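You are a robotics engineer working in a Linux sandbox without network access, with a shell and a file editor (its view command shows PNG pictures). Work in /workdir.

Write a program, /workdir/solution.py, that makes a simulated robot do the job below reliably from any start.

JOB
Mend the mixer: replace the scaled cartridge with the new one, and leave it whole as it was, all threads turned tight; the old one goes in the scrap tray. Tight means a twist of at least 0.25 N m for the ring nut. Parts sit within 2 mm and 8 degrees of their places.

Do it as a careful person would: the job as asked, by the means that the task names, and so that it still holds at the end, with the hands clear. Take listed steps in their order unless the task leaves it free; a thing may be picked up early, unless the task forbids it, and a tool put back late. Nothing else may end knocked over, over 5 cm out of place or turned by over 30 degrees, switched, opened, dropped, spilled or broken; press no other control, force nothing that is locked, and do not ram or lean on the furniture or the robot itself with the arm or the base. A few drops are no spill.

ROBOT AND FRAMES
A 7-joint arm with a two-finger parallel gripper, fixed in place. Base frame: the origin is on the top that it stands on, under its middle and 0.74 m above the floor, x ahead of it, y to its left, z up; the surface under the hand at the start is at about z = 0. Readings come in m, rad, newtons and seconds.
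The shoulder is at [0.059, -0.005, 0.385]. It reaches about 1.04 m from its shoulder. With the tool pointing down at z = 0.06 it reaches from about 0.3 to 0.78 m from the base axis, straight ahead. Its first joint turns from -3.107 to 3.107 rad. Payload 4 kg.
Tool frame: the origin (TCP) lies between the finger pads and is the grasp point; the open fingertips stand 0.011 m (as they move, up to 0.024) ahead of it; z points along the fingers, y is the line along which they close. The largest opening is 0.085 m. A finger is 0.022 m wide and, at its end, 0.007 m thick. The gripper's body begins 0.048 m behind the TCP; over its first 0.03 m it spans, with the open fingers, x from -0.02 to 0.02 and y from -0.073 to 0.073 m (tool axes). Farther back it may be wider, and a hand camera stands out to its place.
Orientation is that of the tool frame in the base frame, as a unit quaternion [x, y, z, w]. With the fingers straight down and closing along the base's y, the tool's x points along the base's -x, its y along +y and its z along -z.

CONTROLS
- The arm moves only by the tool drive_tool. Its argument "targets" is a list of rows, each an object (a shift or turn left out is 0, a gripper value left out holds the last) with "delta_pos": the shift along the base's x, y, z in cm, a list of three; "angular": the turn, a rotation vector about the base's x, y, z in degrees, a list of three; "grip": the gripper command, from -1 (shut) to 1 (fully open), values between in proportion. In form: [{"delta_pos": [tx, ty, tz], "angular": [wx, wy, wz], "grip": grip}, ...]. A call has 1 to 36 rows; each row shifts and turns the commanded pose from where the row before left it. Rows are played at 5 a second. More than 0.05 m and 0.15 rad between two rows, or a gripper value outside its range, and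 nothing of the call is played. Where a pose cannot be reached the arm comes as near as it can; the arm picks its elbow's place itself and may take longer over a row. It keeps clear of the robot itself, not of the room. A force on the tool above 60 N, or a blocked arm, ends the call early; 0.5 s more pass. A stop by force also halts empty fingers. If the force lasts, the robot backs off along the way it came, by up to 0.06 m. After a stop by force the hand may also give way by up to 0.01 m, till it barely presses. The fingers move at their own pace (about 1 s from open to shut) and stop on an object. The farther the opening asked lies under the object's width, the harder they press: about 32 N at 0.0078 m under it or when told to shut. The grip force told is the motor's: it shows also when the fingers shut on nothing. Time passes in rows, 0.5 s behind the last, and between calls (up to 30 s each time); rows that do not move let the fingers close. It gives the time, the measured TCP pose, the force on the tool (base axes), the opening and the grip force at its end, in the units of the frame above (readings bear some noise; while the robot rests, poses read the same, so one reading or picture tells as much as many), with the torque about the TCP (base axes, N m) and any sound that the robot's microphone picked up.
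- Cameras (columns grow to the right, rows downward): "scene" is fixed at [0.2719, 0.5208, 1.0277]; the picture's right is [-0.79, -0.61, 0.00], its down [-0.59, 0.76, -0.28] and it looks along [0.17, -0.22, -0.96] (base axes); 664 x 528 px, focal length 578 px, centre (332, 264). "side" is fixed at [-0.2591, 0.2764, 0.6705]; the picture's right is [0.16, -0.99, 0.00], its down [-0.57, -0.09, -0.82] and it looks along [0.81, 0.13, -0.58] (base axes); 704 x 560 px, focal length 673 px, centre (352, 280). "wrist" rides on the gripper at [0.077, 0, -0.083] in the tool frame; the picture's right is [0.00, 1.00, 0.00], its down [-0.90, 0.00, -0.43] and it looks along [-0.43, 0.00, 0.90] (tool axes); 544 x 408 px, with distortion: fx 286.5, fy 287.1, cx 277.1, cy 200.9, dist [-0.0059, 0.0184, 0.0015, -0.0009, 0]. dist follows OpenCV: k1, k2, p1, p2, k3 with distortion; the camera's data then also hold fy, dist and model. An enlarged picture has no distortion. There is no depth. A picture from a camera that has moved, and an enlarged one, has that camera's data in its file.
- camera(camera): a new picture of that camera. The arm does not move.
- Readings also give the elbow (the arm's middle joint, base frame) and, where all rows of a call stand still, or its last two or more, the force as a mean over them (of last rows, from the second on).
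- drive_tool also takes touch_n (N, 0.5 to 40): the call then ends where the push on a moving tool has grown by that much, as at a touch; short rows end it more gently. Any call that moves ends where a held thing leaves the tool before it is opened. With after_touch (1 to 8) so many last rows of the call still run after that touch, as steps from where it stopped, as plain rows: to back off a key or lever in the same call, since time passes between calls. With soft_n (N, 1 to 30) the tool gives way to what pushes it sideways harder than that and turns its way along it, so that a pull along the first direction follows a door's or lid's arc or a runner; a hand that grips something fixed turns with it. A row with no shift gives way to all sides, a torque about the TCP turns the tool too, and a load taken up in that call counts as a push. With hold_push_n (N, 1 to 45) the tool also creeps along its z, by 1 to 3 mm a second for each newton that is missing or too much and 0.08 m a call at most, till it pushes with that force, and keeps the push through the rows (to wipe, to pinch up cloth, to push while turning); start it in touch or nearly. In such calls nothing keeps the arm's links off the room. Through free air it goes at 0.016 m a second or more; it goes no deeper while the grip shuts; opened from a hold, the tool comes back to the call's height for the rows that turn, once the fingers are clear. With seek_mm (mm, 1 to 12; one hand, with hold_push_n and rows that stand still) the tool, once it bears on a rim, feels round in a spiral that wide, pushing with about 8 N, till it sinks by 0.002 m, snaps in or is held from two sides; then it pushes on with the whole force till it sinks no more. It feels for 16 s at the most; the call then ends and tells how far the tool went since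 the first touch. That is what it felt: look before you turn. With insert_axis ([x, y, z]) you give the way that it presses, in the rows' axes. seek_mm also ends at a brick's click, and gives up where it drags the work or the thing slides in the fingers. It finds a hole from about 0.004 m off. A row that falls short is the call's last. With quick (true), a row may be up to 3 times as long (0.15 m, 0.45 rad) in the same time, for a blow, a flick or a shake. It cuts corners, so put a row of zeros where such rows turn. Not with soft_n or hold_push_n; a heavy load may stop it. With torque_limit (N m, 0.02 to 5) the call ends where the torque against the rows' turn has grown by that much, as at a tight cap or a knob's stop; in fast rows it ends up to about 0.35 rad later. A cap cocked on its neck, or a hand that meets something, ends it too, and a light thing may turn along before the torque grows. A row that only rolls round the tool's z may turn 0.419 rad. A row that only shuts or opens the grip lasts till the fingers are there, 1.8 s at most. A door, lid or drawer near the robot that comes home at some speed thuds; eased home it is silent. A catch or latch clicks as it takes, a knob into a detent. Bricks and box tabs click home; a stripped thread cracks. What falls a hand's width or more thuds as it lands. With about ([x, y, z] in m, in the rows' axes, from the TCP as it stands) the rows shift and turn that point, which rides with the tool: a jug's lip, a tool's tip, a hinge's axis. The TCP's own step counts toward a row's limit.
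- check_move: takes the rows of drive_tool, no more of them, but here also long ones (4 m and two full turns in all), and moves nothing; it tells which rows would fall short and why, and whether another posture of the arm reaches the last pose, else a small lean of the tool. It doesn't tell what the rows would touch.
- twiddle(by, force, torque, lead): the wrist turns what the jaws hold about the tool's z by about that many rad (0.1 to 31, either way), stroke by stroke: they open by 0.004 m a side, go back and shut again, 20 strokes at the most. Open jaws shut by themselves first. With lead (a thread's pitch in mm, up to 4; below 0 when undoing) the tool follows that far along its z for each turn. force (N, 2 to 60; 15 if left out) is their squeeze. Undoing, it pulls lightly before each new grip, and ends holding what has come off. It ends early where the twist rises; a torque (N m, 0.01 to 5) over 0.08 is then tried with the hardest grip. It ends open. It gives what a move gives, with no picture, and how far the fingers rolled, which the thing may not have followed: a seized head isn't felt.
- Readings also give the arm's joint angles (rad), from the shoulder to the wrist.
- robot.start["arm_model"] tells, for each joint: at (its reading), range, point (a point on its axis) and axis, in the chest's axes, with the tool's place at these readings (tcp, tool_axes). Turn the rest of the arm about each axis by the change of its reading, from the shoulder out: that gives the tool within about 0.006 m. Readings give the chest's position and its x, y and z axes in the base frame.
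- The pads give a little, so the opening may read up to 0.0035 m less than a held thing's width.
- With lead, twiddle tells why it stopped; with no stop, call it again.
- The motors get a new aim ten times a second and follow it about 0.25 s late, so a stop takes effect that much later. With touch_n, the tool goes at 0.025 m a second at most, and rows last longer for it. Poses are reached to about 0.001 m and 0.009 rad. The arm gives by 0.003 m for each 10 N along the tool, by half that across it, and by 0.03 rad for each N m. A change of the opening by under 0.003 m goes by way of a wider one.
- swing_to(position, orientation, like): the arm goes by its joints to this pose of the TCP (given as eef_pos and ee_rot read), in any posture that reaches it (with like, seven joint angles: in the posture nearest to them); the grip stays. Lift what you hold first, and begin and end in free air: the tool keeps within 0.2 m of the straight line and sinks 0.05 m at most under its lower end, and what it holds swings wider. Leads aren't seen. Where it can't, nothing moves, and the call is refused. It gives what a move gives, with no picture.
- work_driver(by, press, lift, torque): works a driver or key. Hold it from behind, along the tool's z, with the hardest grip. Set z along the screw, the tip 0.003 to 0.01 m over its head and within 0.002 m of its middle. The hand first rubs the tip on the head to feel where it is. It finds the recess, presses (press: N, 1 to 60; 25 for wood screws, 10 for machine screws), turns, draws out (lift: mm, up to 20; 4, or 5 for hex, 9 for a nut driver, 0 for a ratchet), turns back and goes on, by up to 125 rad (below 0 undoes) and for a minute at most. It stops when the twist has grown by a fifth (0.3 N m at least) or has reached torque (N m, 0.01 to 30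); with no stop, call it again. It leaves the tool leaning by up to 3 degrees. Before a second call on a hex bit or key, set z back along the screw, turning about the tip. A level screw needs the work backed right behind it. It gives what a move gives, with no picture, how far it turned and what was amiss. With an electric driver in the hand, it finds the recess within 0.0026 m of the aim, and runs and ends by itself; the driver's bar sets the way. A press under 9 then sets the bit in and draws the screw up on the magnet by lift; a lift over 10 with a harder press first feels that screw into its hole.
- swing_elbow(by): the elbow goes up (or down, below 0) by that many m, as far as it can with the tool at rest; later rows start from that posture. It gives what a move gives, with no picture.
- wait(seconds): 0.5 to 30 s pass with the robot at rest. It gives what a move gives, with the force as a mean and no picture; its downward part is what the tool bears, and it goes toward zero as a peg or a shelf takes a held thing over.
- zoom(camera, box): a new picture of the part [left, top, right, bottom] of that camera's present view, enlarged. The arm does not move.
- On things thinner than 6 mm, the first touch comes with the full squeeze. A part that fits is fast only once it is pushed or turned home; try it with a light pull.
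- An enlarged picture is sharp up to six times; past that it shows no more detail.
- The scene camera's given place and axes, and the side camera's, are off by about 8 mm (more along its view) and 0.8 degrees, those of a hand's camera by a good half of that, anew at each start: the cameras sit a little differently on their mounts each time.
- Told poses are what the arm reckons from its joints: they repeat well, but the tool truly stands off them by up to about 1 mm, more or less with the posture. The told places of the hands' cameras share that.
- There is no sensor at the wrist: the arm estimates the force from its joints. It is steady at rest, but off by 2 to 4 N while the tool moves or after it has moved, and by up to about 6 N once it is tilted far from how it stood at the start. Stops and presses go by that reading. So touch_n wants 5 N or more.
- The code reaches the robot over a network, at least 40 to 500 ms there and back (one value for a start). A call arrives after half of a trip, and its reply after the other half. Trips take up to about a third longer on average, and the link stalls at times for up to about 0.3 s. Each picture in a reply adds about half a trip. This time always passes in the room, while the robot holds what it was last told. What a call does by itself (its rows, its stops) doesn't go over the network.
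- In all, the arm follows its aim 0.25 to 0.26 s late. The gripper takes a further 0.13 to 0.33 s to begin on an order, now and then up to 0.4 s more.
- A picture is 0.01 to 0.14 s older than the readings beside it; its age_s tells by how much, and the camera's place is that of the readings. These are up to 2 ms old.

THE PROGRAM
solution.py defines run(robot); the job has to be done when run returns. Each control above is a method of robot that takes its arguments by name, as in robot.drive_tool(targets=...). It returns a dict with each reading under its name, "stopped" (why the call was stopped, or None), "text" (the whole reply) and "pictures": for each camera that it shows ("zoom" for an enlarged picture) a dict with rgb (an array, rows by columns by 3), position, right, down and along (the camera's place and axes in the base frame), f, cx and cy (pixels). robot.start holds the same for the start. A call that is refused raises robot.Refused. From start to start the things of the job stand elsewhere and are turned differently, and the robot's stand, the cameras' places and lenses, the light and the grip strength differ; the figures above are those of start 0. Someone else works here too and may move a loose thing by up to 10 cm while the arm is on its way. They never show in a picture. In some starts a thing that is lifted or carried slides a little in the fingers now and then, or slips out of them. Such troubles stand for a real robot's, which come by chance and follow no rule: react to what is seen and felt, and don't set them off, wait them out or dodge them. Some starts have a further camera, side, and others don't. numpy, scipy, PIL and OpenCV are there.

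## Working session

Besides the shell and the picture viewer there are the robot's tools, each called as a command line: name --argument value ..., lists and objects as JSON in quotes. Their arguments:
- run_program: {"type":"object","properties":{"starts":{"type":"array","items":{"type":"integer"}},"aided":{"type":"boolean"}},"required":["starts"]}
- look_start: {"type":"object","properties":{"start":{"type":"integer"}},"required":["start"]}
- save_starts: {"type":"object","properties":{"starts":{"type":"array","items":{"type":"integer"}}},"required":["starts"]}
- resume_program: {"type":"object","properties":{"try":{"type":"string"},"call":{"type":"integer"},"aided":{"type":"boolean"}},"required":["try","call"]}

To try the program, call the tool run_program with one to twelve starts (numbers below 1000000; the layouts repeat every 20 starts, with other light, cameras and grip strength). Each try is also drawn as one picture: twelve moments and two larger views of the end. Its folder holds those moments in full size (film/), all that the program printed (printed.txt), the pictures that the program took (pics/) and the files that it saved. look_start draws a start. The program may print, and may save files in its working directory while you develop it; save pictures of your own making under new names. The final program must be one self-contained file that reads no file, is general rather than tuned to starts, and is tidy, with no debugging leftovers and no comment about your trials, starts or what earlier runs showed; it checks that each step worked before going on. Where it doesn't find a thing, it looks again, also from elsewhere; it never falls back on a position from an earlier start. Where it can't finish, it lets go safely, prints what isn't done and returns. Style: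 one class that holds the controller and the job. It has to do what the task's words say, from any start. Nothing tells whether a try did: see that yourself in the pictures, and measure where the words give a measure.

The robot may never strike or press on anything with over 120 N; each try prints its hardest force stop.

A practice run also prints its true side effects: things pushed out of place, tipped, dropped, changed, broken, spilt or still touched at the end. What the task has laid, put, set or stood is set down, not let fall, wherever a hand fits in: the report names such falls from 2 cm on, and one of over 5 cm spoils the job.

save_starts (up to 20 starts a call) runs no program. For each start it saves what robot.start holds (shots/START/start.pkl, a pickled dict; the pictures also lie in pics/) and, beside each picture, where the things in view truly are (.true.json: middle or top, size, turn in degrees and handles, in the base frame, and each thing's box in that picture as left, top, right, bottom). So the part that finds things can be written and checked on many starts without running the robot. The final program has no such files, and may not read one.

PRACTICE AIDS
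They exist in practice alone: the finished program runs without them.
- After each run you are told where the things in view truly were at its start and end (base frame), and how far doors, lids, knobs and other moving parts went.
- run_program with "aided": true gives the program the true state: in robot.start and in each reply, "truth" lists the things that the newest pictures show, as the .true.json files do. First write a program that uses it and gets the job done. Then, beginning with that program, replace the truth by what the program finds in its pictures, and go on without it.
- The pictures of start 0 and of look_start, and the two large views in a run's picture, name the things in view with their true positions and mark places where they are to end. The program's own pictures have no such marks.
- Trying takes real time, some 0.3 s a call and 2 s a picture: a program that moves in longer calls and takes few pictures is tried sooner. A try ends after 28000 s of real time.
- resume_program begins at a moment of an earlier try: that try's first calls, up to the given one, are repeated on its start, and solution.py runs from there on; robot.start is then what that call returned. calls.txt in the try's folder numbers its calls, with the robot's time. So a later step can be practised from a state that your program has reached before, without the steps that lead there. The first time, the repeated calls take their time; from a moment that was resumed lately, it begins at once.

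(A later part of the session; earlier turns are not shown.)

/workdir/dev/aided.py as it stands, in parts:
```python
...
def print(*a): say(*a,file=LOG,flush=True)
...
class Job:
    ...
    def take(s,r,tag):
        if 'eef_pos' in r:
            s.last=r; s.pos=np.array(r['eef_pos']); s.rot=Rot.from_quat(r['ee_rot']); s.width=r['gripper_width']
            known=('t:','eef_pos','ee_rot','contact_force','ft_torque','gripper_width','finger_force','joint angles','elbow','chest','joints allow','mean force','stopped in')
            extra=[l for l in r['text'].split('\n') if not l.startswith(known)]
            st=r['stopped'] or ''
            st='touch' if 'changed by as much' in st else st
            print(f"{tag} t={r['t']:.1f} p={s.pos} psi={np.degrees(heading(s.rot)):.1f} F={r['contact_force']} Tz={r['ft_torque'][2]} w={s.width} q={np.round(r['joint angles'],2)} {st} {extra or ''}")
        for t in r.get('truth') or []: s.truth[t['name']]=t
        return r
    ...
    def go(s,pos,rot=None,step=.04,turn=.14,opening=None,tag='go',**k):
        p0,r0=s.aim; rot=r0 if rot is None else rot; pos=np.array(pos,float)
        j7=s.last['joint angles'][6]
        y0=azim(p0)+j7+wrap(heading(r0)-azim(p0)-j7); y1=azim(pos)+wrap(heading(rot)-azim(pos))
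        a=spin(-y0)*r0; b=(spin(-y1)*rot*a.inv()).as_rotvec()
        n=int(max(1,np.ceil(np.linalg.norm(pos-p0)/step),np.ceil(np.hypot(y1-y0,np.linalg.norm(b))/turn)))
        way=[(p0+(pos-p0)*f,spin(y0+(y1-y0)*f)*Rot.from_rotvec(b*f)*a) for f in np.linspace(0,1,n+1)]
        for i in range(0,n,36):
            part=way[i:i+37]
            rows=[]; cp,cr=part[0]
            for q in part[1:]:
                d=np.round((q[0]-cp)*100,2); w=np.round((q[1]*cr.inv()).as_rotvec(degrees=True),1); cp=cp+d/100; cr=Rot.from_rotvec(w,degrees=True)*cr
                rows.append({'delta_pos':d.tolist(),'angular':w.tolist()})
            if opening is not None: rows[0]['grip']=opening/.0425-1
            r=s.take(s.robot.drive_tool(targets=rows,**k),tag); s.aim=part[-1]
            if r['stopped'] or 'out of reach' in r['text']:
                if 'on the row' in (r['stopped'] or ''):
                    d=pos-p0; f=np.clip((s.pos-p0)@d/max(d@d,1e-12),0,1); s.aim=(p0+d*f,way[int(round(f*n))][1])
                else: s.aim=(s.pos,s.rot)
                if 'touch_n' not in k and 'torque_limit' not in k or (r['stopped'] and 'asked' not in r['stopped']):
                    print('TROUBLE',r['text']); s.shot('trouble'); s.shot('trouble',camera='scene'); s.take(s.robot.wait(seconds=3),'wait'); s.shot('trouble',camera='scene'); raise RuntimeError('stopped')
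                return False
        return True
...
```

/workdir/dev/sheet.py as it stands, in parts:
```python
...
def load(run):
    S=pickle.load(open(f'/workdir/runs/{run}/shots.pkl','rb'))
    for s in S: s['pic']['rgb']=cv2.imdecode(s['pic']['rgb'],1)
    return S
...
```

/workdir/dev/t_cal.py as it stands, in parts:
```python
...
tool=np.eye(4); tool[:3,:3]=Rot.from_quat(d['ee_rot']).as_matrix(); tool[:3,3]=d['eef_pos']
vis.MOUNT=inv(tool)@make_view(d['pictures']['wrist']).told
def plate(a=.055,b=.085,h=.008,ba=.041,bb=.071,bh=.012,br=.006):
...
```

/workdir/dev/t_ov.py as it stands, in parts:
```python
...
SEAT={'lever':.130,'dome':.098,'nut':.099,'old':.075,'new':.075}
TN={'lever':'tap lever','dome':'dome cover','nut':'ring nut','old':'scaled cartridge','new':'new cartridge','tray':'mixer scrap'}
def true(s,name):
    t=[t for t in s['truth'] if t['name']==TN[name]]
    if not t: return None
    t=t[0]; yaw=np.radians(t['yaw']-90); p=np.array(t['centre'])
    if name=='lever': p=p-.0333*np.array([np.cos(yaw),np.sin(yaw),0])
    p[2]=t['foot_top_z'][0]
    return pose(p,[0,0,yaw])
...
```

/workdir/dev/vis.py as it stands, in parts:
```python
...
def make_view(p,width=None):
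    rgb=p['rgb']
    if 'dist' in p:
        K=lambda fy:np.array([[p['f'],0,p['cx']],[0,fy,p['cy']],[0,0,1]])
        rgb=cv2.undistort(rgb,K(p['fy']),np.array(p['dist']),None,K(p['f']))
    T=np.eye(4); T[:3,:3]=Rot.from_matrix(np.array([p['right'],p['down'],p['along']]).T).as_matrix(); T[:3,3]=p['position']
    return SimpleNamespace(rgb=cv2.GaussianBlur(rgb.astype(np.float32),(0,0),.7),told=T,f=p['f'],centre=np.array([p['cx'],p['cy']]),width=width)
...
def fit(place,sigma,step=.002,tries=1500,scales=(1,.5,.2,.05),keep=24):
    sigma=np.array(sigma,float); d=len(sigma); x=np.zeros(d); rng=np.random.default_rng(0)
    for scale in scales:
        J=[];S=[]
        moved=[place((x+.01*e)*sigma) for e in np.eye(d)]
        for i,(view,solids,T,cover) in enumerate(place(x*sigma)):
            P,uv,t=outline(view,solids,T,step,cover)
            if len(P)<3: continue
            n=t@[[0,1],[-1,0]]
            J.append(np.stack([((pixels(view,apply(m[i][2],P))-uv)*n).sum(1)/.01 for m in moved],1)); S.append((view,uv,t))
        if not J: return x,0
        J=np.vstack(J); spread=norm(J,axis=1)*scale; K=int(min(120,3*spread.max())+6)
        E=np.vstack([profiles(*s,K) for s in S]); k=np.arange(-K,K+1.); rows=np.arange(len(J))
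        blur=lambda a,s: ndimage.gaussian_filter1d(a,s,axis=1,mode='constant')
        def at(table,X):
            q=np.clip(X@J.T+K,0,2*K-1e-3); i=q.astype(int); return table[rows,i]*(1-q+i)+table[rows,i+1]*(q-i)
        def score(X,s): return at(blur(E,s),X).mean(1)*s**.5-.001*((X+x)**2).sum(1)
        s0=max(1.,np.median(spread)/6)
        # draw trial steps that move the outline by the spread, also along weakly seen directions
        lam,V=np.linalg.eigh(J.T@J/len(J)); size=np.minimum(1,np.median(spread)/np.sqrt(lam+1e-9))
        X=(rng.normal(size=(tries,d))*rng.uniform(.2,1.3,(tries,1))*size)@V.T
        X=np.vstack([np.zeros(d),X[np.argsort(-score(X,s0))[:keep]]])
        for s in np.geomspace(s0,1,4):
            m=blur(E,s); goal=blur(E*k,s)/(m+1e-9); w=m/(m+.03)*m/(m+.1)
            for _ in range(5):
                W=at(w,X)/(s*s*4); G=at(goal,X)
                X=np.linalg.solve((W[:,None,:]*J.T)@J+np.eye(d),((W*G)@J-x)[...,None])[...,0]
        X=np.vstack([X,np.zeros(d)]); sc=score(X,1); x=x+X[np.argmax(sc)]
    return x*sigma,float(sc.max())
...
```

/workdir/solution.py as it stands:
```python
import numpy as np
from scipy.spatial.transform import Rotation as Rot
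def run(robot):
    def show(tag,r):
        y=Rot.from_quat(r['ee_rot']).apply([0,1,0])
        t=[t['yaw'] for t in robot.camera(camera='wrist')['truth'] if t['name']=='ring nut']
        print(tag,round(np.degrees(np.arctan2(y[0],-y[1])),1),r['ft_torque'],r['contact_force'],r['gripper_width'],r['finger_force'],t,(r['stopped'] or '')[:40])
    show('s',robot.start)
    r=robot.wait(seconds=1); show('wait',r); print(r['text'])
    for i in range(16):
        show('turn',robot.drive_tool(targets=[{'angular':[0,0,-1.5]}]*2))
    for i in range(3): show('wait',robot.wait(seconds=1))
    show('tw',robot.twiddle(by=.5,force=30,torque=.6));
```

```bash
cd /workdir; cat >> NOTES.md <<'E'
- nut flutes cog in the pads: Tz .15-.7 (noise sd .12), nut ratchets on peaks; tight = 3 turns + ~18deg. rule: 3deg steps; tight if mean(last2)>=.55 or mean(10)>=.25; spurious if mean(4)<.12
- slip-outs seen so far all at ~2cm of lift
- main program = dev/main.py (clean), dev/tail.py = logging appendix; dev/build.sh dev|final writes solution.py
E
cat > dev/main.py <<'E'
"""Mend a basin mixer: swap its scaled cartridge for the new one and build it up again.

Things are found by their colour or their edges and then measured by fitting solid models to
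enlarged pictures. Poses are 4 x 4 matrices in the base frame; lengths are in m, angles in rad.
"""
from types import SimpleNamespace

import cv2
import numpy as np
from numpy.linalg import inv, norm
from scipy import ndimage
from scipy.spatial.transform import Rotation


# ---------------------------------------------------------------- geometry

def pose(shift=(0, 0, 0), turn=(0, 0, 0)):
    frame = np.eye(4)
    frame[:3, :3] = cv2.Rodrigues(np.array(turn, float))[0]
    frame[:3, 3] = shift
    return frame


def apply(frame, points):
    return np.asarray(points) @ frame[:3, :3].T + frame[:3, 3]


def raised(frame, by):
    return pose((0, 0, by)) @ frame


def turned(frame, by):
    """The frame, turned on the spot about the vertical."""
    out = pose(turn=(0, 0, by)) @ frame
    out[:3, 3] = frame[:3, 3]
    return out


def turn_of(frame):
    return Rotation.from_matrix(frame[:3, :3]).as_rotvec()


def pointing(point, yaw, lean=0):
    """A tool pose with the fingers down, its x towards yaw, and its tip leaning that way."""
    return pose(point, (0, 0, yaw)) @ pose(turn=(np.pi, 0, 0)) @ pose(turn=(0, lean, 0))


def wrap(angle):
    return (angle + np.pi) % (2 * np.pi) - np.pi


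def azimuth(point):
    return np.arctan2(point[1] - SHOULDER[1], point[0] - SHOULDER[0])


def heading(tool):
    return np.arctan2(tool[0, 1], -tool[1, 1])


def circle(count):
    return np.arange(count) * 2 * np.pi / count


def tube(z, r, bore=0, at=(0, 0), rims=(0, 1)):
    """An upright cylinder or cone; rims names the ends that show as edges."""
    return SimpleNamespace(round=True, z=z, r=np.broadcast_to(r, 2), bore=bore,
                           at=np.array([*at, 0.]), rims=rims)


def box(x, y, z):
    low, high = np.sort([x, y, z]).T
    return SimpleNamespace(round=False, low=low, high=high)


def gap(solids, points):
    """The distance of each point from the solids, below 0 inside them."""
    least = np.full(points.shape[:-1], np.inf)
    x, y, z = np.moveaxis(points, -1, 0)
    for s in solids:
        if s.round:
            r = np.hypot(x - s.at[0], y - s.at[1])
            sides = [r - np.interp(z, s.z, s.r), s.z[0] - z, z - s.z[1]]
            sides += [s.bore - r] if s.bore else []
        else:
            sides = [np.maximum(a - c, c - b) for c, a, b in zip((x, y, z), s.low, s.high)]
        least = np.minimum(least, np.maximum.reduce(sides))
    return least


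def edges(solids, step, eye=(1, 0, 0)):
    """Points on the solids' edges and on their contours as seen from eye, with the tangents."""
    rows, lines = [], []
    for s in solids:
        if s.round:
            for end in s.rims:
                for r in filter(None, (s.r[end], s.bore)):
                    a = circle(max(8, int(2 * np.pi * r / step)))
                    ring = np.c_[r * np.cos(a), r * np.sin(a), s.z[end] + 0 * a]
                    rows.append(np.c_[s.at + ring, -np.sin(a), np.cos(a), 0 * a])
            x, y, z = eye - s.at
            level = s.r[0] + (s.r[1] - s.r[0]) * (z - s.z[0]) / (s.z[1] - s.z[0])
            if abs(level) < np.hypot(x, y):
                for a in np.arctan2(y, x) + np.array([1, -1]) * np.arccos(level / np.hypot(x, y)):
                    lines.append(s.at + np.c_[s.r * np.cos(a), s.r * np.sin(a), s.z])
        else:
            corner = [np.where([i & 1, i & 2, i & 4], s.high, s.low) for i in range(8)]
            lines += [(corner[i], corner[i | b]) for i in range(8) for b in (1, 2, 4) if not i & b]
    for p, q in lines:
        count = max(1, int(norm(q - p) / step))
        along = (np.arange(count)[:, None] + .5) / count
        rows.append(np.c_[p + along * (q - p), np.tile((q - p) / norm(q - p), (count, 1))])
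    rows = np.vstack(rows)
    return rows[:, :3], rows[:, 3:]


# ---------------------------------------------------------------- the robot and the things

SHOULDER = np.array([.06, 0, .385])
UPPER_ARM, FOREARM, HAND = .421, .314, .3095
OPEN = .085
STAND = [tube((0, .45), .1, at=SHOULDER[:2])]
WRIST = [tube((-.3, -.078), .048), box((.03, .11), (-.05, .05), (-.14, -.075))]


def fingers(opening):
    half = opening / 2
    tip = .0105 + .0135 * np.sqrt(max(0, 1 - (opening / .086) ** 2))
    solids = [box((-.02, .02), (-.073, .073), (-.078, -.048))]
    for side in (1, -1):
        solids += [box((-.011, .011), (side * half, side * (half + .008)), (-.02, tip)),
                   box((-.013, .013), (side * half, side * (half + .028)), (-.05, tip - .014))]
    return solids


def thing(title, shape, **facts):
    """A thing's model. Its origin is the middle of its foot, its x the way it faces.

    tint: ranges of log(red / green) and log(blue / green) against the table, if it has a colour;
    yaws: the turns in which it looks different; sure: the fit that tells it is there;
    seat, entry: heights of its foot when home on the mixer and just before it is guided;
    grip, width: height of the TCP over its foot, and the opening that it is held with.
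    """
    points = edges(shape, .008)[0]
    centre = (points.min(0) + points.max(0)) / 2
    usual = dict(tint=None, yaws=[0], sure=.15, rests=[np.eye(4)])
    return SimpleNamespace(title=title, shape=shape, points=points, centre=centre,
                           size=norm(points - centre, axis=1).max(), **{**usual, **facts})


BOLTS = [tube((.0095, .0147), .0056, at=(x, y), rims=(1,))
         for x in (-.04, .04) for y in (-.07, .07)]
PLATE = [box((-.055, .055), (-.085, .085), (0, .0095)), *BOLTS]
BODY = [tube((.0095, .0155), .0303, rims=(1,)), tube((.01, .098), .026, rims=(1,)),
        box((0, .1243), (-.017, .017), (.055, .07))]
THREAD = [tube((.098, .108), .0205)]
# The leaflet slopes away behind the mixer; that side is kept clear.
BEHIND = [box((-.45, x), (-.35, .35), (0, z)) for x, z in ((-.06, .09), (-.09, .18), (-.125, .27))]
RED_DOT, BLUE_DOT = (0, -.0082, .0557), (0, .0082, .0557)
CARTRIDGE = [tube((.004, .036), .0176), tube((.036, .054), .0126),
             tube((.054, .0555), (.0126, .011), rims=(1,)),
             box((-.0045, .0045), (-.0045, .0045), (.0555, .08)),
             *(tube((.055, z), .0024, at=(x, y), rims=(1,)) for x, y, z in (RED_DOT, BLUE_DOT))]
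TRAY_FLOOR = .004
NUT_LOOSE, NUT_PITCH = .1035, .0015

THINGS = {
    'mixer': thing('mixer', PLATE + BODY, tint=((-.35, -.04), (.06, .4)), yaws=circle(48), sure=.1),
    'tray': thing('scrap tray', [box((-.055, .055), (-.065, .065), (0, .035))],
                  tint=((.65, 3), (-2, .3)), yaws=circle(48)[:24], sure=.05),
    'lever': thing('lever', [tube((0, .029), .0233, rims=(0,)),
                             tube((.029, .031), (.0233, .022), rims=(1,)),
                             box((.021, .089), (-.0088, .0088), (.022, .03))],
                   yaws=circle(48), seat=.1305, entry=.159, grip=.024, width=.047),
    'dome': thing('dome cover', [tube((.0004, .0215), .0261, .0244, rims=(0,)),
                                 tube((.0215, .0275), (.0261, .0235), .0205, rims=(1,)),
                                 tube((.0275, .032), (.0235, .0135), .0134, rims=(1,))],
                  seat=.098, entry=.121, grip=.024, width=.0524),
    'nut': thing('ring nut', [tube((0, .0132), .0233, .021, rims=(0,)),
                              tube((.0132, .0174), .0233, .0132)],
                 tint=((.1, .62), (-3, -.45)), seat=.099, entry=.122, grip=.024, width=.0465),
    'old': thing('scaled cartridge', CARTRIDGE, yaws=circle(24)[:12], sure=.12,
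                 seat=.075, entry=.11, grip=.083, width=.009),
    'new': thing('new cartridge', CARTRIDGE, tint=((-2, -.25), (.25, 2)), yaws=circle(24)[:12],
                 seat=.075, entry=.11, grip=.083, width=.009),
}


class Setback(Exception):
    """A step did not work out and has to be begun again."""


class Mender:
    """Sees, moves the arm, and does the job."""

    def __init__(self, robot):
        self.robot = robot
        self.read(robot.start)
        self.aim = self.tool
        self.lenses = robot.start['pictures']
        self.mount = inv(self.tool) @ self.camera_pose(self.lenses['wrist'])
        self.trim = np.eye(4)   # the wrist camera's true pose within its told one
        self.at = {}            # where each thing was last seen or put
        self.held = None        # the name of the part in the fingers ...
        self.hold = None        # ... and its pose in the tool frame
        self.overviews = []

    # ------------------------------------------------------------ pictures

    @staticmethod
    def camera_pose(picture):
        axes = np.array([picture[key] for key in ('right', 'down', 'along')]).T
        return pose(picture['position'], Rotation.from_matrix(axes).as_rotvec())

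    def look(self, point=None, radius=None, camera='wrist'):
        """A picture without distortion: the whole view, or that radius round a point."""
        lens = self.lenses[camera]
        size = np.array(lens['rgb'].shape[1::-1])
        middle = half = size / 2
        if point is not None:
            wrist = self.tool @ self.mount @ self.trim
            p = apply(inv(wrist if camera == 'wrist' else self.camera_pose(lens)), point)
            half = size * np.clip(lens['f'] * radius / p[2] / size[1], .05, .5)
            middle = np.clip(p[:2] / p[2] * lens['f'] + [lens['cx'], lens['cy']], half, size - half)
        corners = np.r_[middle - half, middle + half].round().astype(int).tolist()
        picture = self.robot.zoom(camera=camera, box=corners)['pictures']['zoom']
        told = self.camera_pose(picture)
        hand = [(fingers(self.width), told @ inv(self.mount))] if camera == 'wrist' else []
        return SimpleNamespace(rgb=cv2.GaussianBlur(picture['rgb'].astype(np.float32), (0, 0), .7),
                               told=told, hand=hand, f=picture['f'],
                               centre=np.array([picture['cx'], picture['cy']]))

    def eye(self, view):
        return view.told @ self.trim if view.hand else view.told

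    def pixels(self, view, points, eye=None):
        p = apply(inv(self.eye(view) if eye is None else eye), points)
        return p[..., :2] / np.maximum(p[..., 2:], 1e-3) * view.f + view.centre

    def ground(self, view, pixel, height):
        """The point at that height which shows at the pixel."""
        eye = self.eye(view)
        ray = eye[:3, :3] @ [*((pixel - view.centre) / view.f), 1]
        return eye[:3, 3] + ray * (height - eye[2, 3]) / min(ray[2], -1e-3)

    def scale(self, view, point):
        """Pixels to the metre at a point."""
        return view.f / max(apply(inv(self.eye(view)), point)[2], .02)

    @staticmethod
    def sample(image, pixels, border=cv2.BORDER_REPLICATE):
        return cv2.remap(image, pixels.astype(np.float32), None, cv2.INTER_LINEAR, borderMode=border)

    @staticmethod
    def chroma(view):
        """Each pixel's log(red / green) and log(blue / green), against the picture's usual grey."""
        light = np.log(view.rgb + 8)
        chroma = light[..., ::2] - light[..., 1:2]
        grey = np.abs(chroma).max(2) < .35
        return chroma - (np.median(chroma[grey], axis=0) if grey.any() else 0).astype(np.float32)

    def tinted(self, view, tint):
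        low, high = np.transpose(tint)
        chroma = self.chroma(view)
        return ((chroma > low) & (chroma < high)).all(2).astype(np.float32)

    @staticmethod
    def creases(view):
        """Each pixel's edge as a complex number: its strength (0 to 1) and twice its direction."""
        light = np.log(view.rgb + 30)
        slope = cv2.Sobel(light, -1, 1, 0) / 8 + 1j * cv2.Sobel(light, -1, 0, 1) / 8
        return (slope ** 2).sum(2) / ((np.abs(slope) ** 2).sum(2) + .03 ** 2)

    def silhouette(self, view, bodies, margin=0):
        mask = np.zeros(view.rgb.shape[:2], np.uint8)
        for solids, frame in bodies:
            for solid in solids:
                outline = self.pixels(view, apply(frame, edges([solid], .004)[0]))
                hull = cv2.convexHull(np.clip(outline, -4000, 4000).astype(np.int32))
                cv2.fillConvexPoly(mask, hull, 1)
        return cv2.dilate(mask, np.ones((2 * margin + 1,) * 2, np.uint8)) > 0

    def bodies(self, but=None):
        """The solids of all known things, each with its pose."""
        frames = {**self.at, **({self.held: self.tool @ self.hold} if self.held else {})}
        return [(THINGS[name].shape + (THREAD if name == 'mixer' else []), frame)
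                for name, frame in frames.items() if name != but]

    # ------------------------------------------------------------ fitting models to pictures

    def outline(self, view, eye, solids, frame, covers, step):
        """The model's edge points that the view shows: in its frame, as pixels, and normals."""
        seen_from = apply(inv(frame), eye[:3, 3])
        points, tangents = edges(solids, step, seen_from)
        rays = seen_from - points
        reach = np.minimum(np.geomspace(.001, .2, 36), norm(rays, axis=1)[:, None])
        rays = points[:, None] + reach[..., None] * (rays / norm(rays, axis=1)[:, None])[:, None]
        shown = (gap(solids, rays) > -.0002).all(1)
        for others, place in [*covers, *view.hand]:
            shown[shown] = (gap(others, apply(inv(place) @ frame, rays[shown])) > 0).all(1)
        pixels = self.pixels(view, apply(frame, points), eye)
        along = self.pixels(view, apply(frame, points + 1e-4 * tangents), eye) - pixels
        length = norm(along, axis=1)
        shown &= ((pixels > 3) & (pixels < np.array(view.rgb.shape[1::-1]) - 4)).all(1)
        shown &= length > .35 * np.median(length)
        return points[shown], pixels[shown], along[shown] / length[shown, None] @ [[0, 1], [-1, 0]]

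    def profiles(self, view, pixels, normals, reach):
        """How clearly the picture shows an edge at each step along each normal."""
        across = pixels[:, None] + np.arange(-reach - 10, reach + 11)[:, None] * normals[:, None]
        along = (normals @ [[0, -1], [1, 0]])[:, None]
        colour = np.mean([self.sample(view.rgb, across + k * along)
                          for k in (-3, -1.5, 0, 1.5, 3)], axis=0)
        slope = norm(np.gradient(colour, axis=1), axis=2) / (colour.mean(2) + 40)
        slope /= ndimage.maximum_filter1d(slope, 21, axis=1) + .015
        return np.clip(slope - ndimage.uniform_filter1d(slope, 11, axis=1), 0, None)[:, 10:-10]

    @staticmethod
    def best_step(profiles, jacobian, spread, offset):
        """The step of the unknowns that lays the most points on edges, and how well it does."""
        count, unknowns = jacobian.shape
        reach, rows = profiles.shape[1] // 2, np.arange(count)

        def blur(table, width):
            return ndimage.gaussian_filter1d(table, width, axis=1, mode='constant')

        def pick(table, steps):
            where = np.clip(steps @ jacobian.T + reach, 0, 2 * reach - 1e-3)
            i = where.astype(int)
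            return table[rows, i] * (1 - where + i) + table[rows, i + 1] * (where - i)

        def merit(steps, width):
            fit = pick(blur(profiles, width), steps).mean(1) * width ** .5
            return fit - .001 * ((steps + offset) ** 2).sum(1)

        random, coarse = np.random.default_rng(0), max(1, spread / 6)
        power, axes = np.linalg.eigh(jacobian.T @ jacobian / count)
        steps = random.normal(size=(1500, unknowns)) * random.uniform(.2, 1.3, (1500, 1))
        steps = steps * np.minimum(1, spread / np.sqrt(np.abs(power) + 1e-9)) @ axes.T
        still = np.zeros((1, unknowns))
        steps = np.vstack([still, steps[np.argsort(-merit(steps, coarse))[:24]]])
        for width in np.geomspace(coarse, 1, 4):
            mass = blur(profiles, width)
            goal = blur(profiles * np.arange(-reach, reach + 1), width) / (mass + 1e-9)
            trust = mass ** 2 / (mass + .03) / (mass + .1) / (2 * width) ** 2
            for _ in range(5):
                weight = pick(trust, steps)
                normal = (weight[:, None] * jacobian.T) @ jacobian + np.eye(unknowns)
                pull = (weight * pick(goal, steps)) @ jacobian - offset
                steps = np.linalg.solve(normal, pull[..., None])[..., 0]
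        steps = np.vstack([steps, still])
        merits = merit(steps, 1)
        return steps[merits.argmax()], merits.max()

    def fit(self, views, solids, guess, play, covers=(), pivot=None, camera_play=(0,) * 6, step=.002):
        """Fits a model near a guess of its pose; gives the pose, a score and the camera's trim.

        play holds the likely errors of three shifts and three turns in the pivot frame, which is
        the base's axes at the model's origin unless given.
        """
        pivot = pose(guess[:3, 3]) if pivot is None else pivot
        play = np.diag(np.r_[play, camera_play])
        play = play[play.any(1)]

        def place(unknowns):
            shift, turn, camera_shift, camera_turn = (unknowns @ play).reshape(4, 3)
            return pivot @ pose(shift, turn) @ inv(pivot) @ guess, pose(camera_shift, camera_turn)

        unknowns, score = np.zeros(len(play)), 0
        for narrowing in (1, .5, .2, .05):
            frame, trim = place(unknowns)
            nudged = [place(unknowns + .01 * unit) for unit in np.eye(len(play))]
            slopes, outlines = [], []
            for view in views:
                eye = self.eye(view)
                points, pixels, normals = self.outline(view, eye @ trim, solids, frame, covers, step)
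                if len(points) > 5:
                    moved = [self.pixels(view, apply(f, points), eye @ t) for f, t in nudged]
                    slopes.append(((moved - pixels) * normals).sum(2).T / .01)
                    outlines.append((view, pixels, normals))
            if sum(map(len, slopes)) < 20:
                return SimpleNamespace(pose=guess, score=0, trim=np.eye(4))
            jacobian = np.vstack(slopes)
            spread = norm(jacobian, axis=1) * narrowing
            reach = int(min(120, 3 * spread.max())) + 6
            profiles = np.vstack([self.profiles(*outline, reach) for outline in outlines])
            change, score = self.best_step(profiles, jacobian, np.median(spread), unknowns)
            unknowns = unknowns + change
        frame, trim = place(unknowns)
        return SimpleNamespace(pose=frame, score=score, trim=trim)

    def keyed(self, view, cartridge):
        """The standing cartridge's pose, turned to where its red and blue dots show."""
        chroma = self.chroma(view)
        warmth = np.clip(chroma[..., 0] - chroma[..., 1], -.7, .7)
        turns = [cartridge @ pose(turn=(0, 0, yaw)) for yaw in circle(4)]
        dots = self.pixels(view, np.array([apply(turn, [RED_DOT, BLUE_DOT]) for turn in turns]))
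        match = self.sample(warmth, dots) @ [1, -1]
        if match.max() < .3:
            raise Setback("the cartridge's dots do not show")
        return turns[match.argmax()]

    # ------------------------------------------------------------ finding things

    def candidates(self, name, view):
        """Places in a wide view that may hold the thing, the likeliest first."""
        item = THINGS[name]
        height = .01 if name == 'mixer' else .02
        cue = self.tinted(view, item.tint) if item.tint else np.abs(self.creases(view)) > .5
        if name == 'mixer':
            cue *= view.rgb.mean(2) < .9 * np.median(view.rgb)
        known = [] if item.tint else self.bodies(but=name)
        cue = cue * ~self.silhouette(view, known + view.hand, 4)
        width = .4 * min(item.size, .08 if item.tint else .035) * view.f / self.eye(view)[2, 3]
        near, far = (cv2.GaussianBlur(cue.astype(np.float32), (0, 0), k * width) for k in (1, 3))
        heat = near - far
        peaks = (heat == ndimage.maximum_filter(heat, int(4 * width))) & (heat > .04)
        found = []
        for row, column in np.argwhere(peaks):
            point = self.ground(view, np.array([column, row]), height)
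            weight = heat[row, column]
            if name in self.at:
                weight *= np.exp(-norm(point[:2] - self.at[name][:2, 3]) / .2)
            if name != 'mixer' and apply(inv(self.at['mixer']), point)[0] < -.12:
                weight *= .2
            found.append((weight, point))
        return [point for _, point in sorted(found, key=lambda entry: -entry[0])]

    def recognise(self, name, view, point):
        """The best fit of the thing to an enlarged view, in any way that it may rest there."""
        item = THINGS[name]
        shrink = min(1, 1 / (.0013 * self.scale(view, point)))
        creases = self.creases(view) * ~self.silhouette(view, view.hand, 3)
        field = np.dstack([creases.real, creases.imag]).astype(np.float32)
        field = cv2.resize(field, None, fx=shrink, fy=shrink, interpolation=cv2.INTER_AREA)
        field = cv2.GaussianBlur(field, (0, 0), 1)
        guesses = []
        for rest in item.rests:
            for yaw in item.yaws if abs(rest[2, 2]) > .9 else circle(36):
                frame = pose(turn=(0, 0, yaw)) @ rest
                frame[:2, 3] += point[:2] - apply(frame, item.centre)[:2]
                _, pixels, normals = self.outline(view, self.eye(view), item.shape, frame, (), .004)
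                if len(pixels) < 10:
                    continue
                cells = (pixels * shrink).round().astype(int)
                low, high = cells.min(0), cells.max(0)
                stencil = np.zeros((*(high - low + 1)[::-1], 2), np.float32)
                doubled = (normals @ [1, 1j]) ** 2 / len(cells)
                np.add.at(stencil, tuple((cells - low).T[::-1]), np.c_[doubled.real, doubled.imag])
                padded = cv2.copyMakeBorder(field, 15, 15, 15, 15, cv2.BORDER_CONSTANT)
                _, match, _, corner = cv2.minMaxLoc(cv2.matchTemplate(padded, stencil, cv2.TM_CCORR))
                centre = apply(frame, item.centre)
                pixel = self.pixels(view, centre) + (corner - low - 15) / shrink
                guesses.append((match, pose(self.ground(view, pixel, centre[2]) - centre) @ frame))
        guesses.sort(key=lambda entry: -entry[0])
        fits = [self.refit(name, view, guess, .003, .06) for _, guess in guesses[:4]]
        return max(fits, key=lambda fit: fit.score, default=SimpleNamespace(score=0))

    def refit(self, name, view, guess, shift, turn):
        """Fits a thing that rests near the guess; a coloured thing must also show its colour."""
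        item = THINGS[name]
        covers = self.bodies(but=name) if name in ('mixer', 'tray') else ()
        fit = self.fit([view], item.shape, guess, (shift, shift, 0, 0, 0, turn), covers,
                       step=max(.002, item.size / 25))
        if item.tint:
            area = self.silhouette(view, [(item.shape, fit.pose)])
            if self.tinted(view, item.tint)[area].sum() <= .1 * area.sum():
                fit.score = 0
        return fit

    def spot(self, name, camera):
        """The thing's pose if that camera shows it from where the arm now stands, else None."""
        item = THINGS[name]
        for point in self.candidates(name, self.look(camera=camera))[:4]:
            view = self.look(point, item.size + .04, camera)
            fit = self.recognise(name, view, point)
            if fit.score > item.sure:
                return fit.pose
        return None

    def look_out(self, point, height=.21):
        """Brings the wrist camera over a point."""
        tools = [pointing([*point[:2], 0], heading(self.aim) + yaw, lean) @ pose((0, 0, -height))
                 for yaw in wrap(circle(12)) for lean in np.linspace(-.6, .6, 9)]
        tools.sort(key=lambda tool: self.strain(tool) + .2 * norm(turn_of(inv(self.aim) @ tool)))
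        self.hop(min(tools[:12], key=lambda tool: round(self.strain(tool) + self.crowding(tool))))

    def search(self, name):
        """Finds a thing on the table: where it last was, else wherever a camera shows it."""
        places = [apply(self.at['mixer'], (x, y, 0)) for x in (.02, .25) for y in (.2, -.2, .4, -.4)]
        places = [p for p in places if .2 < norm(p[:2] - SHOULDER[:2]) < .85]
        if name in self.at:
            places.insert(0, apply(self.at[name], THINGS[name].centre))
        for _ in range(12):
            if not places:
                break
            self.look_out(places.pop(0))
            found = self.spot(name, 'wrist')
            if found is not None:
                self.at[name] = found
                return
            found = self.spot(name, 'scene')
            if found is not None:
                places.insert(0, found[:3, 3])
        raise Setback(f'the {THINGS[name].title} is not to be seen')

    def survey(self):
        """Finds the mixer, calibrates the wrist camera on it, and finds the loose things."""
        view = self.look(camera='scene')
        middle = azimuth(self.ground(view, view.centre, 0))
        for swing in (None, .6, 0, -.6):
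            if swing is not None:
                way = middle + swing
                self.move(pointing((SHOULDER[0] + .5 * np.cos(way), .5 * np.sin(way), .38), way))
            for camera in ('scene', 'wrist'):
                self.overviews.append(self.look(camera=camera))
                found = self.spot('mixer', camera)
                if found is not None and self.calibrate(found):
                    return
        raise Setback('the mixer is not to be seen')

    def calibrate(self, guess):
        """Measures the mixer and the wrist camera's true pose together, from several sides."""
        centre, way = guess[:3, 3], azimuth(guess[:3, 3])
        self.move(pointing(centre + (0, 0, .36), way + .8))
        self.overviews.append(self.look())
        views = [self.look(centre, .15)]
        whole = [*PLATE, *BODY, tube((.098, .16), .024), box((0, .089), (-.01, .01), (.152, .16))]
        fits = [self.fit(views, whole, turned(guess, flip), (.012, .012, .006, 0, 0, .03), step=.004)
                for flip in (0, np.pi)]
        best = max(fits, key=lambda fit: fit.score)
        if best.score < THINGS['mixer'].sure:
            return False
        mixer = raised(best.pose, -best.pose[2, 3])
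        for yaw in (1.9, .65, -.65, -1.9):
            self.move(pointing(mixer[:3, 3] + (0, 0, .22), way + yaw))
            views.append(self.look(mixer[:3, 3], .115))
        camera_play = np.array([.004, .004, .008, .007, .007, .007])
        for solids, narrowing, step in ((PLATE, 1, .004), (PLATE, .5, .004), (BOLTS, .3, .0015)):
            fit = self.fit(views, solids, mixer, np.array([.006, .006, 0, 0, 0, .02]) * narrowing,
                           [(whole[len(PLATE):], mixer)], None, camera_play * narrowing, step)
            mixer, self.trim = fit.pose, self.trim @ fit.trim
        if fit.score < .2:
            self.trim = np.eye(4)
            self.move(raised(self.aim, .15))
            return False
        self.at['mixer'] = mixer
        for name in ('lever', 'dome', 'nut', 'old'):
            self.at[name] = raised(mixer, THINGS[name].seat)
        return True

    def sight_mixer(self):
        """Measures the mixer afresh, as the arm's errors differ from posture to posture."""
        mixer = self.at['mixer']
        fit = self.fit([self.look(mixer[:3, 3], .1)], BOLTS, mixer, (.001, .001, 0, 0, 0, 0),
                       self.bodies(but='mixer') + [(BODY, mixer)], step=.0015)
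        if fit.score > .2 and norm(fit.pose[:3, 3] - mixer[:3, 3]) < .003:
            self.at['mixer'] = fit.pose

    def on_mixer(self, name):
        return name in self.at and norm(self.at[name][:2, 3] - self.at['mixer'][:2, 3]) < .02

    def inspect(self, name):
        """Looks whether a part is on the mixer; gives its pose in the mixer's frame, or None."""
        item, mixer = THINGS[name], self.at['mixer']
        if norm(self.aim[:2, 3] - mixer[:2, 3]) > .02 or self.aim[2, 2] > -.9:
            self.hop(min((pointing(mixer[:3, 3] + (0, 0, .2), yaw) @ pose() for yaw in
                          heading(mixer @ pointing((0, 0, 0), 0)) + circle(2)), key=self.strain))
        self.move(raised(self.aim, .2 - self.aim[2, 3]))
        self.sight_mixer()
        mixer = self.at['mixer']
        view = self.look(apply(mixer, (0, 0, .13)), .05)
        home = raised(mixer, item.seat)
        fit = self.fit([view], item.shape[-4:], home, (.0005, .0005, .003, .01, .01, .03))
        if fit.score < item.sure:
            fit = max((self.fit([view], item.shape[-4:], raised(home, up), (.002, .002, .005, .1, .1, .2))
                       for up in (0, .01, .02)), key=lambda fit: fit.score)
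        if fit.score < item.sure:
            return None
        self.at[name] = fit.pose
        return inv(mixer) @ fit.pose

    # ------------------------------------------------------------ moving the arm

    def read(self, reply):
        self.reply = reply
        self.tool = pose(reply['eef_pos'], Rotation.from_quat(reply['ee_rot']).as_rotvec())
        self.width = reply['gripper_width']

    def drive(self, rows, **options):
        """Plays rows; notices a part that has left the fingers."""
        self.read(self.robot.drive_tool(targets=rows, **options))
        stop = self.reply['stopped'] or ''
        if stop or 'out of reach' in self.reply['text']:
            self.aim = self.tool
        if self.held and ('left the tool' in stop or self.width < THINGS[self.held].width - .004):
            name, self.held = self.held, None
            self.at[name] = self.tool @ self.hold
            raise Setback(f'the {THINGS[name].title} slipped out')
        return stop

    def path(self, start, goal, step, turn):
        """Poses that swing round the base from start to goal without winding up the wrist."""
        ends = []
        for frame, roll in ((start, self.reply['joint angles'][6]), (goal, 0)):
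            x, y, z = frame[:3, 3] - SHOULDER
            way = np.arctan2(y, x)
            way = ends[0][0] + wrap(way - ends[0][0]) if ends else way
            ends.append([way, np.hypot(x, y), z, way + roll + wrap(heading(frame) - way - roll)])
        first, last = np.array(ends)
        upright = turned(start, -first[3])
        tilt = turn_of(turned(goal, -last[3]) @ inv(upright))
        length = np.hypot(max(first[1], last[1]) * (last - first)[0], norm((last - first)[1:3]))
        count = max(1, length / step, np.hypot(last[3] - first[3], norm(tilt)) / turn)
        poses = []
        for share in np.linspace(0, 1, int(np.ceil(count)) + 1):
            way, out, z, yaw = first + share * (last - first)
            frame = pose(turn=(0, 0, yaw)) @ pose(turn=share * tilt) @ upright
            frame[:3, 3] = SHOULDER + (out * np.cos(way), out * np.sin(way), z)
            poses.append(frame)
        return poses

    def move(self, goal, step=.04, turn=.14, opening=None, **limit):
        """Moves to the goal. With a touch or torque limit, tells False if that ended it early."""
        poses, sent, rows = self.path(self.aim, goal, step, turn)[1:], self.aim, []
        for frame in poses:
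            shift = np.round(100 * (frame[:3, 3] - sent[:3, 3]), 2)
            angle = np.round(np.degrees(turn_of(frame @ inv(sent))), 1)
            place = sent[:3, 3] + shift / 100
            sent = pose(turn=np.radians(angle)) @ sent
            sent[:3, 3] = place
            rows.append({'delta_pos': shift.tolist(), 'angular': angle.tolist()})
        if opening is not None:
            rows[0]['grip'] = 2 * opening / OPEN - 1
        self.aim = sent
        for i in range(0, len(rows), 36):
            stop = self.drive(rows[i:i + 36], **limit)
            if limit and 'asked' in stop:
                return False
            if stop or 'out of reach' in self.reply['text']:
                raise Setback(f"the arm did not get there ({stop or 'out of reach'})")
        return True

    def settle(self, goal, tolerance=.0005):
        """Nudges the tool, in free air, till it reads as the goal."""
        for _ in range(3):
            shift, angle = goal[:3, 3] - self.tool[:3, 3], turn_of(goal @ inv(self.tool))
            if norm(shift * (1, 1, .5)) < tolerance and norm(angle) < 16 * tolerance:
                break
            self.aim = pose(goal[:3, 3] - .7 * shift) @ pose(turn=-.7 * angle) @ pose(-goal[:3, 3]) @ goal
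            self.move(goal)

    def hop(self, goal, opening=None):
        """Goes up, across and down to the goal, clear of everything known."""
        def level(frame):
            return raised(frame, height - frame[2, 3])

        height = max(self.aim[2, 3], goal[2, 3])
        while height < .4 and any(self.clearance(tool, .08) < .02
                                  for tool in self.path(level(self.aim), level(goal), .03, .3)):
            height += .015
        if height > self.aim[2, 3] + .002:
            self.move(level(self.aim))
        self.move(level(goal), opening=opening)
        if height > goal[2, 3] + .002:
            self.move(goal)
        self.settle(goal, .0012)

    def set_fingers(self, opening):
        self.drive([{'grip': 2 * opening / OPEN - 1}])

    def release(self):
        name, self.held = self.held, None
        self.at[name] = self.tool @ self.hold
        self.set_fingers(min(OPEN, self.width + .022))

    # ------------------------------------------------------------ choosing grips and places

    @staticmethod
    def strain(tool):
        """How awkward a tool pose is for the arm; 10 and more is out of reach."""
        arm = tool[:3, 3] - HAND * tool[:3, 2] - SHOULDER
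        span = norm(arm)
        if not .27 < span < .715:
            return 10 + 50 * abs(span - .5)
        way = np.arctan2(arm[1], arm[0])
        bend = np.arccos((FOREARM ** 2 + span ** 2 - UPPER_ARM ** 2) / (2 * FOREARM * span))
        slope = np.arcsin(arm[2] / span) - bend
        forearm = [np.cos(slope) * np.cos(way), np.cos(slope) * np.sin(way), np.sin(slope)]
        roll = abs(wrap(heading(tool) - way))
        beyond = (roll > 2.4) + (tool[:3, 2] @ forearm < -.35)
        lean = np.arccos(min(1, -tool[2, 2]))
        return 10 * beyond + 3 * lean + .1 * roll ** 2 + 40 * max(0, abs(span - .5) - .19)

    def clearance(self, tool, floor=0, opening=None, but=None):
        """The least distance of the hand, with what it holds, from the things and from a floor."""
        points = edges(fingers(self.width if opening is None else opening) + WRIST, .015)[0]
        if self.held:
            points = np.vstack([points, apply(self.hold, THINGS[self.held].points)])
        points = apply(tool, points)
        bodies = self.bodies(but=self.held or but) + [(BEHIND, self.at['mixer']), (STAND, pose())]
        least = min(gap(solids, apply(inv(frame), points)).min() for solids, frame in bodies)
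        return min(least, points[:, 2].min() - floor) if floor else least

    def crowding(self, tool, room=.02, **options):
        return 4 * max(0, 1 - self.clearance(tool, **options) / room)

    def bare(self, point):
        """Whether one of the first wide views shows plain table round the point."""
        disc = point + [(r * np.cos(a), r * np.sin(a), 0) for r in (.02, .05) for a in circle(12)]
        beside = apply(self.at['mixer'], [(.08, y, 0) for y in (-.1, -.07, .07, .1)])
        for view in self.overviews:
            patch, table = (self.sample(view.rgb, self.pixels(view, p)[None], cv2.BORDER_CONSTANT)[0]
                            for p in (disc, beside))
            against = np.log((patch + 8) / (np.median(table, axis=0) + 8))
            if table.any() and np.abs(against).max() < .35 and np.ptp(against, axis=1).max() < .1:
                return True
        return False

    def free_place(self):
        """Where to stand the held part: on bare table, in easy reach, with room all round."""
        mixer = self.at['mixer']
        points = [apply(mixer, (x, y, 0)) for x in np.arange(0, .31, .025)
                  for y in np.arange(-.3, .31, .025)]
        others = np.vstack([apply(frame, THINGS[name].points)[:, :2]
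                            for name, frame in self.at.items() if name != self.held])

        def cost(point):
            out = norm(point[:2] - SHOULDER[:2])
            room = norm(others - point[:2], axis=1).min()
            return (60 * max(0, .1 - room) + 30 * max(0, abs(out - .52) - .12)
                    + 2 * norm(point - mixer[:3, 3]) + 2 * (not self.bare(point)))

        places = [pose(point, (0, 0, yaw)) for point in sorted(points, key=cost)[:6]
                  for yaw in np.arctan2(mixer[1, 0], mixer[0, 0]) + circle(8)]
        return min(places, key=lambda place: cost(place[:3, 3]) + self.strain(place @ inv(self.hold))
                   + self.crowding(place @ inv(self.hold), .05))

    def homes(self, name):
        """The poses in which a part may go onto the mixer, or the old cartridge into the tray."""
        if name == 'old':
            tray = self.at['tray'][:3, 3]
            way = azimuth(tray)
            towards = np.clip(norm(tray[:2] - SHOULDER[:2]) - .65, 0, .018)
            point = tray + (-towards * np.cos(way), -towards * np.sin(way), TRAY_FLOOR - tray[2])
            return [pose(point, (0, 0, yaw)) for yaw in circle(24)]
        home = raised(self.at['mixer'], NUT_LOOSE if name == 'nut' else THINGS[name].seat)
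        return [turned(home, yaw) for yaw in (circle(12) if name in ('nut', 'dome') else [0])]

    def choose_grip(self, name, goals):
        """The tool's pose in the part's frame that suits both where it is and where it goes."""
        item, source = THINGS[name], self.at[name]
        yaws = circle({'lever': 2, 'old': 4, 'new': 4}.get(name, 24))

        def effort(tool):
            return max(self.strain(tool), self.strain(raised(tool, max(0, .21 - tool[2, 3]))))

        def cost(grip):
            backwards = name == 'lever' and grip[0, 0] < 0
            there = min((effort(goal @ grip) for goal in goals), default=0)
            return effort(source @ grip) + there + 1.5 * backwards

        grips = [pointing((0, 0, item.grip + .008 * abs(lean)), yaw, lean)
                 for yaw in yaws for lean in np.linspace(-.7, .7, 21)]
        best = min(sorted(grips, key=cost)[:40], key=lambda grip: cost(grip) + self.crowding(
            source @ grip, opening=item.width + .025, but=name) * (not self.on_mixer(name)))
        return best if cost(best) < 10 else None

    # ------------------------------------------------------------ picking and placing

    def check_hold(self):
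        """Measures how the part lies in the fingers, where it may have slid."""
        name, item = self.held, THINGS[self.held]
        view = self.look(apply(self.tool @ self.hold, (0, 0, item.centre[2])), .055)
        tool = view.hand[0][1]
        twist = .08 * (name == 'lever')
        best = still = self.fit([view], item.shape, tool @ self.hold,
                                (.0005, .0004, .0005, .004, .006, twist / 6), pivot=tool)
        for down, pitch in ((0, 0), (.01, 0), (0, .15), (0, -.15), (.01, .15), (.01, -.15), (.02, 0)):
            guess = tool @ pose((0, 0, down), (0, pitch, 0)) @ self.hold
            fit = self.fit([view], item.shape, guess, (.004, .0004, .005, .005, .08, twist), pivot=tool)
            if fit.score > max(best.score, 1.08 * still.score):
                best = fit
            if best.score > 1.2 * item.sure:
                break
        if best.score > item.sure:
            self.hold = inv(tool) @ best.pose
        return best.score > item.sure

    def confirm(self, name):
        """Makes sure that a part on the table is still where it was, and measures it closely."""
        item = THINGS[name]
        view = self.look(apply(self.at[name], (0, 0, item.centre[2])), .055)
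        fit = self.refit(name, view, self.at[name], .002, .05)
        if fit.score < item.sure:
            raise Setback(f'the {item.title} is no longer where it was')
        self.at[name] = fit.pose
        return view

    def take_hold(self, name):
        self.set_fingers(0)
        if abs(self.width - THINGS[name].width) > .003:
            raise Setback(f'the fingers missed the {THINGS[name].title}')
        self.held, self.hold = name, inv(self.tool) @ self.at[name]
        self.hold[1, 3] -= apply(self.hold, (0, 0, THINGS[name].grip))[1]

    def pick(self, name, goals):
        """Finds a part, on the mixer or off it, grips it and lifts it clear."""
        item = THINGS[name]
        if not self.on_mixer(name) or self.inspect(name) is None:
            self.search(name)
            if name == 'new':
                self.at[name] = self.keyed(self.confirm(name), self.at[name])
        mounted = self.on_mixer(name)
        if mounted and name == 'nut':
            self.unscrew()
        else:
            grip = self.choose_grip(name, goals)
            if grip is None:
                raise Setback(f'the {item.title} is out of reach')
            over = max(.035, .19 - (self.at[name] @ grip)[2, 3]) if mounted else .035
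            self.hop(raised(self.at[name] @ grip, over), item.width + .025)
            if not mounted:
                self.confirm(name)
            if not self.move(self.at[name] @ grip, .005, touch_n=10):
                raise Setback(f'the fingers met something on their way to the {item.title}')
            self.settle(self.at[name] @ grip, .001)
            if not mounted:
                self.confirm(name)
            self.take_hold(name)
        foot = (self.tool @ self.hold)[2, 3]
        self.move(raised(self.aim, max(.03, .163 - foot if mounted and item.width > .02 else
                                       .115 - foot if mounted else 0)), .005)

    def lower(self, place, allowance=.004):
        """Sets the held part down on a place, by touch, and lets go of it there."""
        self.hop(raised(place, .045) @ inv(self.hold))
        self.check_hold()
        self.move(raised(place, .012) @ inv(self.hold), .005, touch_n=8)
        for _ in range(3):
            touched = not self.move(raised(place, -.008) @ inv(self.hold), .002, touch_n=6)
            if touched and (self.tool @ self.hold)[2, 3] < place[2, 3] + allowance:
                break
        else:
            raise Setback(f'the {THINGS[self.held].title} found no footing')
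        name = self.held
        self.release()
        self.at[name] = place
        self.move(raised(self.aim, .05))

    def press_home(self, home):
        """Guides the held part down to its home on the mixer; tells whether it got there."""
        item = THINGS[self.held]

        def short():
            return (self.tool @ self.hold)[2, 3] - home[2, 3] > .002

        entry = raised(home, item.entry - home[2, 3]) @ inv(self.hold)
        if not self.move(entry, .005, touch_n=10):
            return False
        self.settle(entry)
        for _ in range(2):
            self.move(raised(home, -.004) @ inv(self.hold), .003, touch_n=12)
            if not short():
                return True
        self.drive([{'delta_pos': [0, 0, 0]}] * 3, hold_push_n=12, seek_mm=3, insert_axis=[0, 0, -1])
        self.aim = self.tool
        return not short()

    def seat(self):
        """Puts the held part on the mixer and lets go only once it is home."""
        name = self.held
        for _ in range(3):
            def home():
                return min(self.homes(name), key=lambda goal: self.strain(goal @ inv(self.hold)))

            over = (.135 if name == 'new' else .185) - home()[2, 3]
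            self.hop(raised(home(), over) @ inv(self.hold))
            self.check_hold()
            self.sight_mixer()
            goal = home()
            self.move(raised(goal, over) @ inv(self.hold))
            if self.press_home(goal):
                self.release()
                return
            self.move(raised(self.aim, goal[2, 3] + over - (self.aim @ self.hold)[2, 3]), .005)
        raise Setback(f'the {THINGS[name].title} does not go home')

    # ------------------------------------------------------------ the ring nut

    def nut_grip(self, foot, side):
        """The tool's pose at the one or the other end of a half turn of the nut."""
        axis = self.at['mixer'][:3, 3]
        return pointing((*axis[:2], foot + THINGS['nut'].grip), azimuth(axis) + side * np.pi / 2)

    def reach_for_nut(self, foot, side):
        grip = self.nut_grip(foot, side)
        if self.aim[2, 3] > .16:
            self.hop(raised(grip, .07), .065)
            if not self.move(grip, .005, touch_n=10):
                raise Setback('the fingers met something on their way to the ring nut')
        else:
            self.set_fingers(.06)
            self.move(grip, turn=.4)
        self.settle(grip, .0007)
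        self.at['nut'] = raised(self.at['mixer'], foot)
        self.take_hold('nut')

    def unscrew(self):
        """Turns the nut by half turns till a light pull lifts it off its thread."""
        foot = min(self.at['nut'][2, 3], NUT_LOOSE)
        for _ in range(12):
            self.reach_for_nut(foot, -1)
            foot = min(foot + NUT_PITCH / 2, NUT_LOOSE + .001)
            self.move(self.nut_grip(foot, 1), turn=.2)
            if foot > NUT_LOOSE - .001:
                before = self.tool[2, 3]
                self.move(self.nut_grip(foot + .004, 1), .002)
                if self.tool[2, 3] - before > .0025:
                    return
                self.move(self.nut_grip(foot, 1))
            self.held = None
        raise Setback('the ring nut does not come off')

    def twist_holds(self):
        """Turns the nut on in small steps; tells whether it resists as a tight one does.

        The pads ride over the nut's flutes, so single readings say little.
        """
        twists = []
        while len(twists) < 12:
            self.move(turned(self.aim, -.05), turn=.025)
            twists.append(self.reply['ft_torque'][2])
            if len(twists) >= 3 and np.mean(twists[-3:]) > .55:
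                return True
            if len(twists) >= 4 and np.mean(twists) < .1:
                return False
        return np.mean(twists) > .25

    def tighten(self):
        foot = NUT_LOOSE
        for stroke in range(12):
            self.reach_for_nut(foot, 1)
            foot = max(foot - NUT_PITCH / 2, THINGS['nut'].seat)
            tight = stroke > 6 and self.twist_holds()
            end = self.nut_grip(foot, -1)
            while not tight and wrap(heading(self.aim) - heading(end) - 1.5) > -1.45:
                tight = not self.move(end, turn=.2, torque_limit=.4) and self.twist_holds()
            if tight:
                self.release()
                return
            self.held = None
        raise Setback('the ring nut does not come tight')

    # ------------------------------------------------------------ the job

    def find_loose(self):
        for name in ('tray', 'new'):
            found = self.spot(name, 'scene')
            if found is None:
                self.search(name)
            else:
                self.at[name] = found

    def take_off(self, name):
        self.pick(name, [])
        self.lower(self.free_place())

    def scrap(self):
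        self.pick('old', self.homes('old'))

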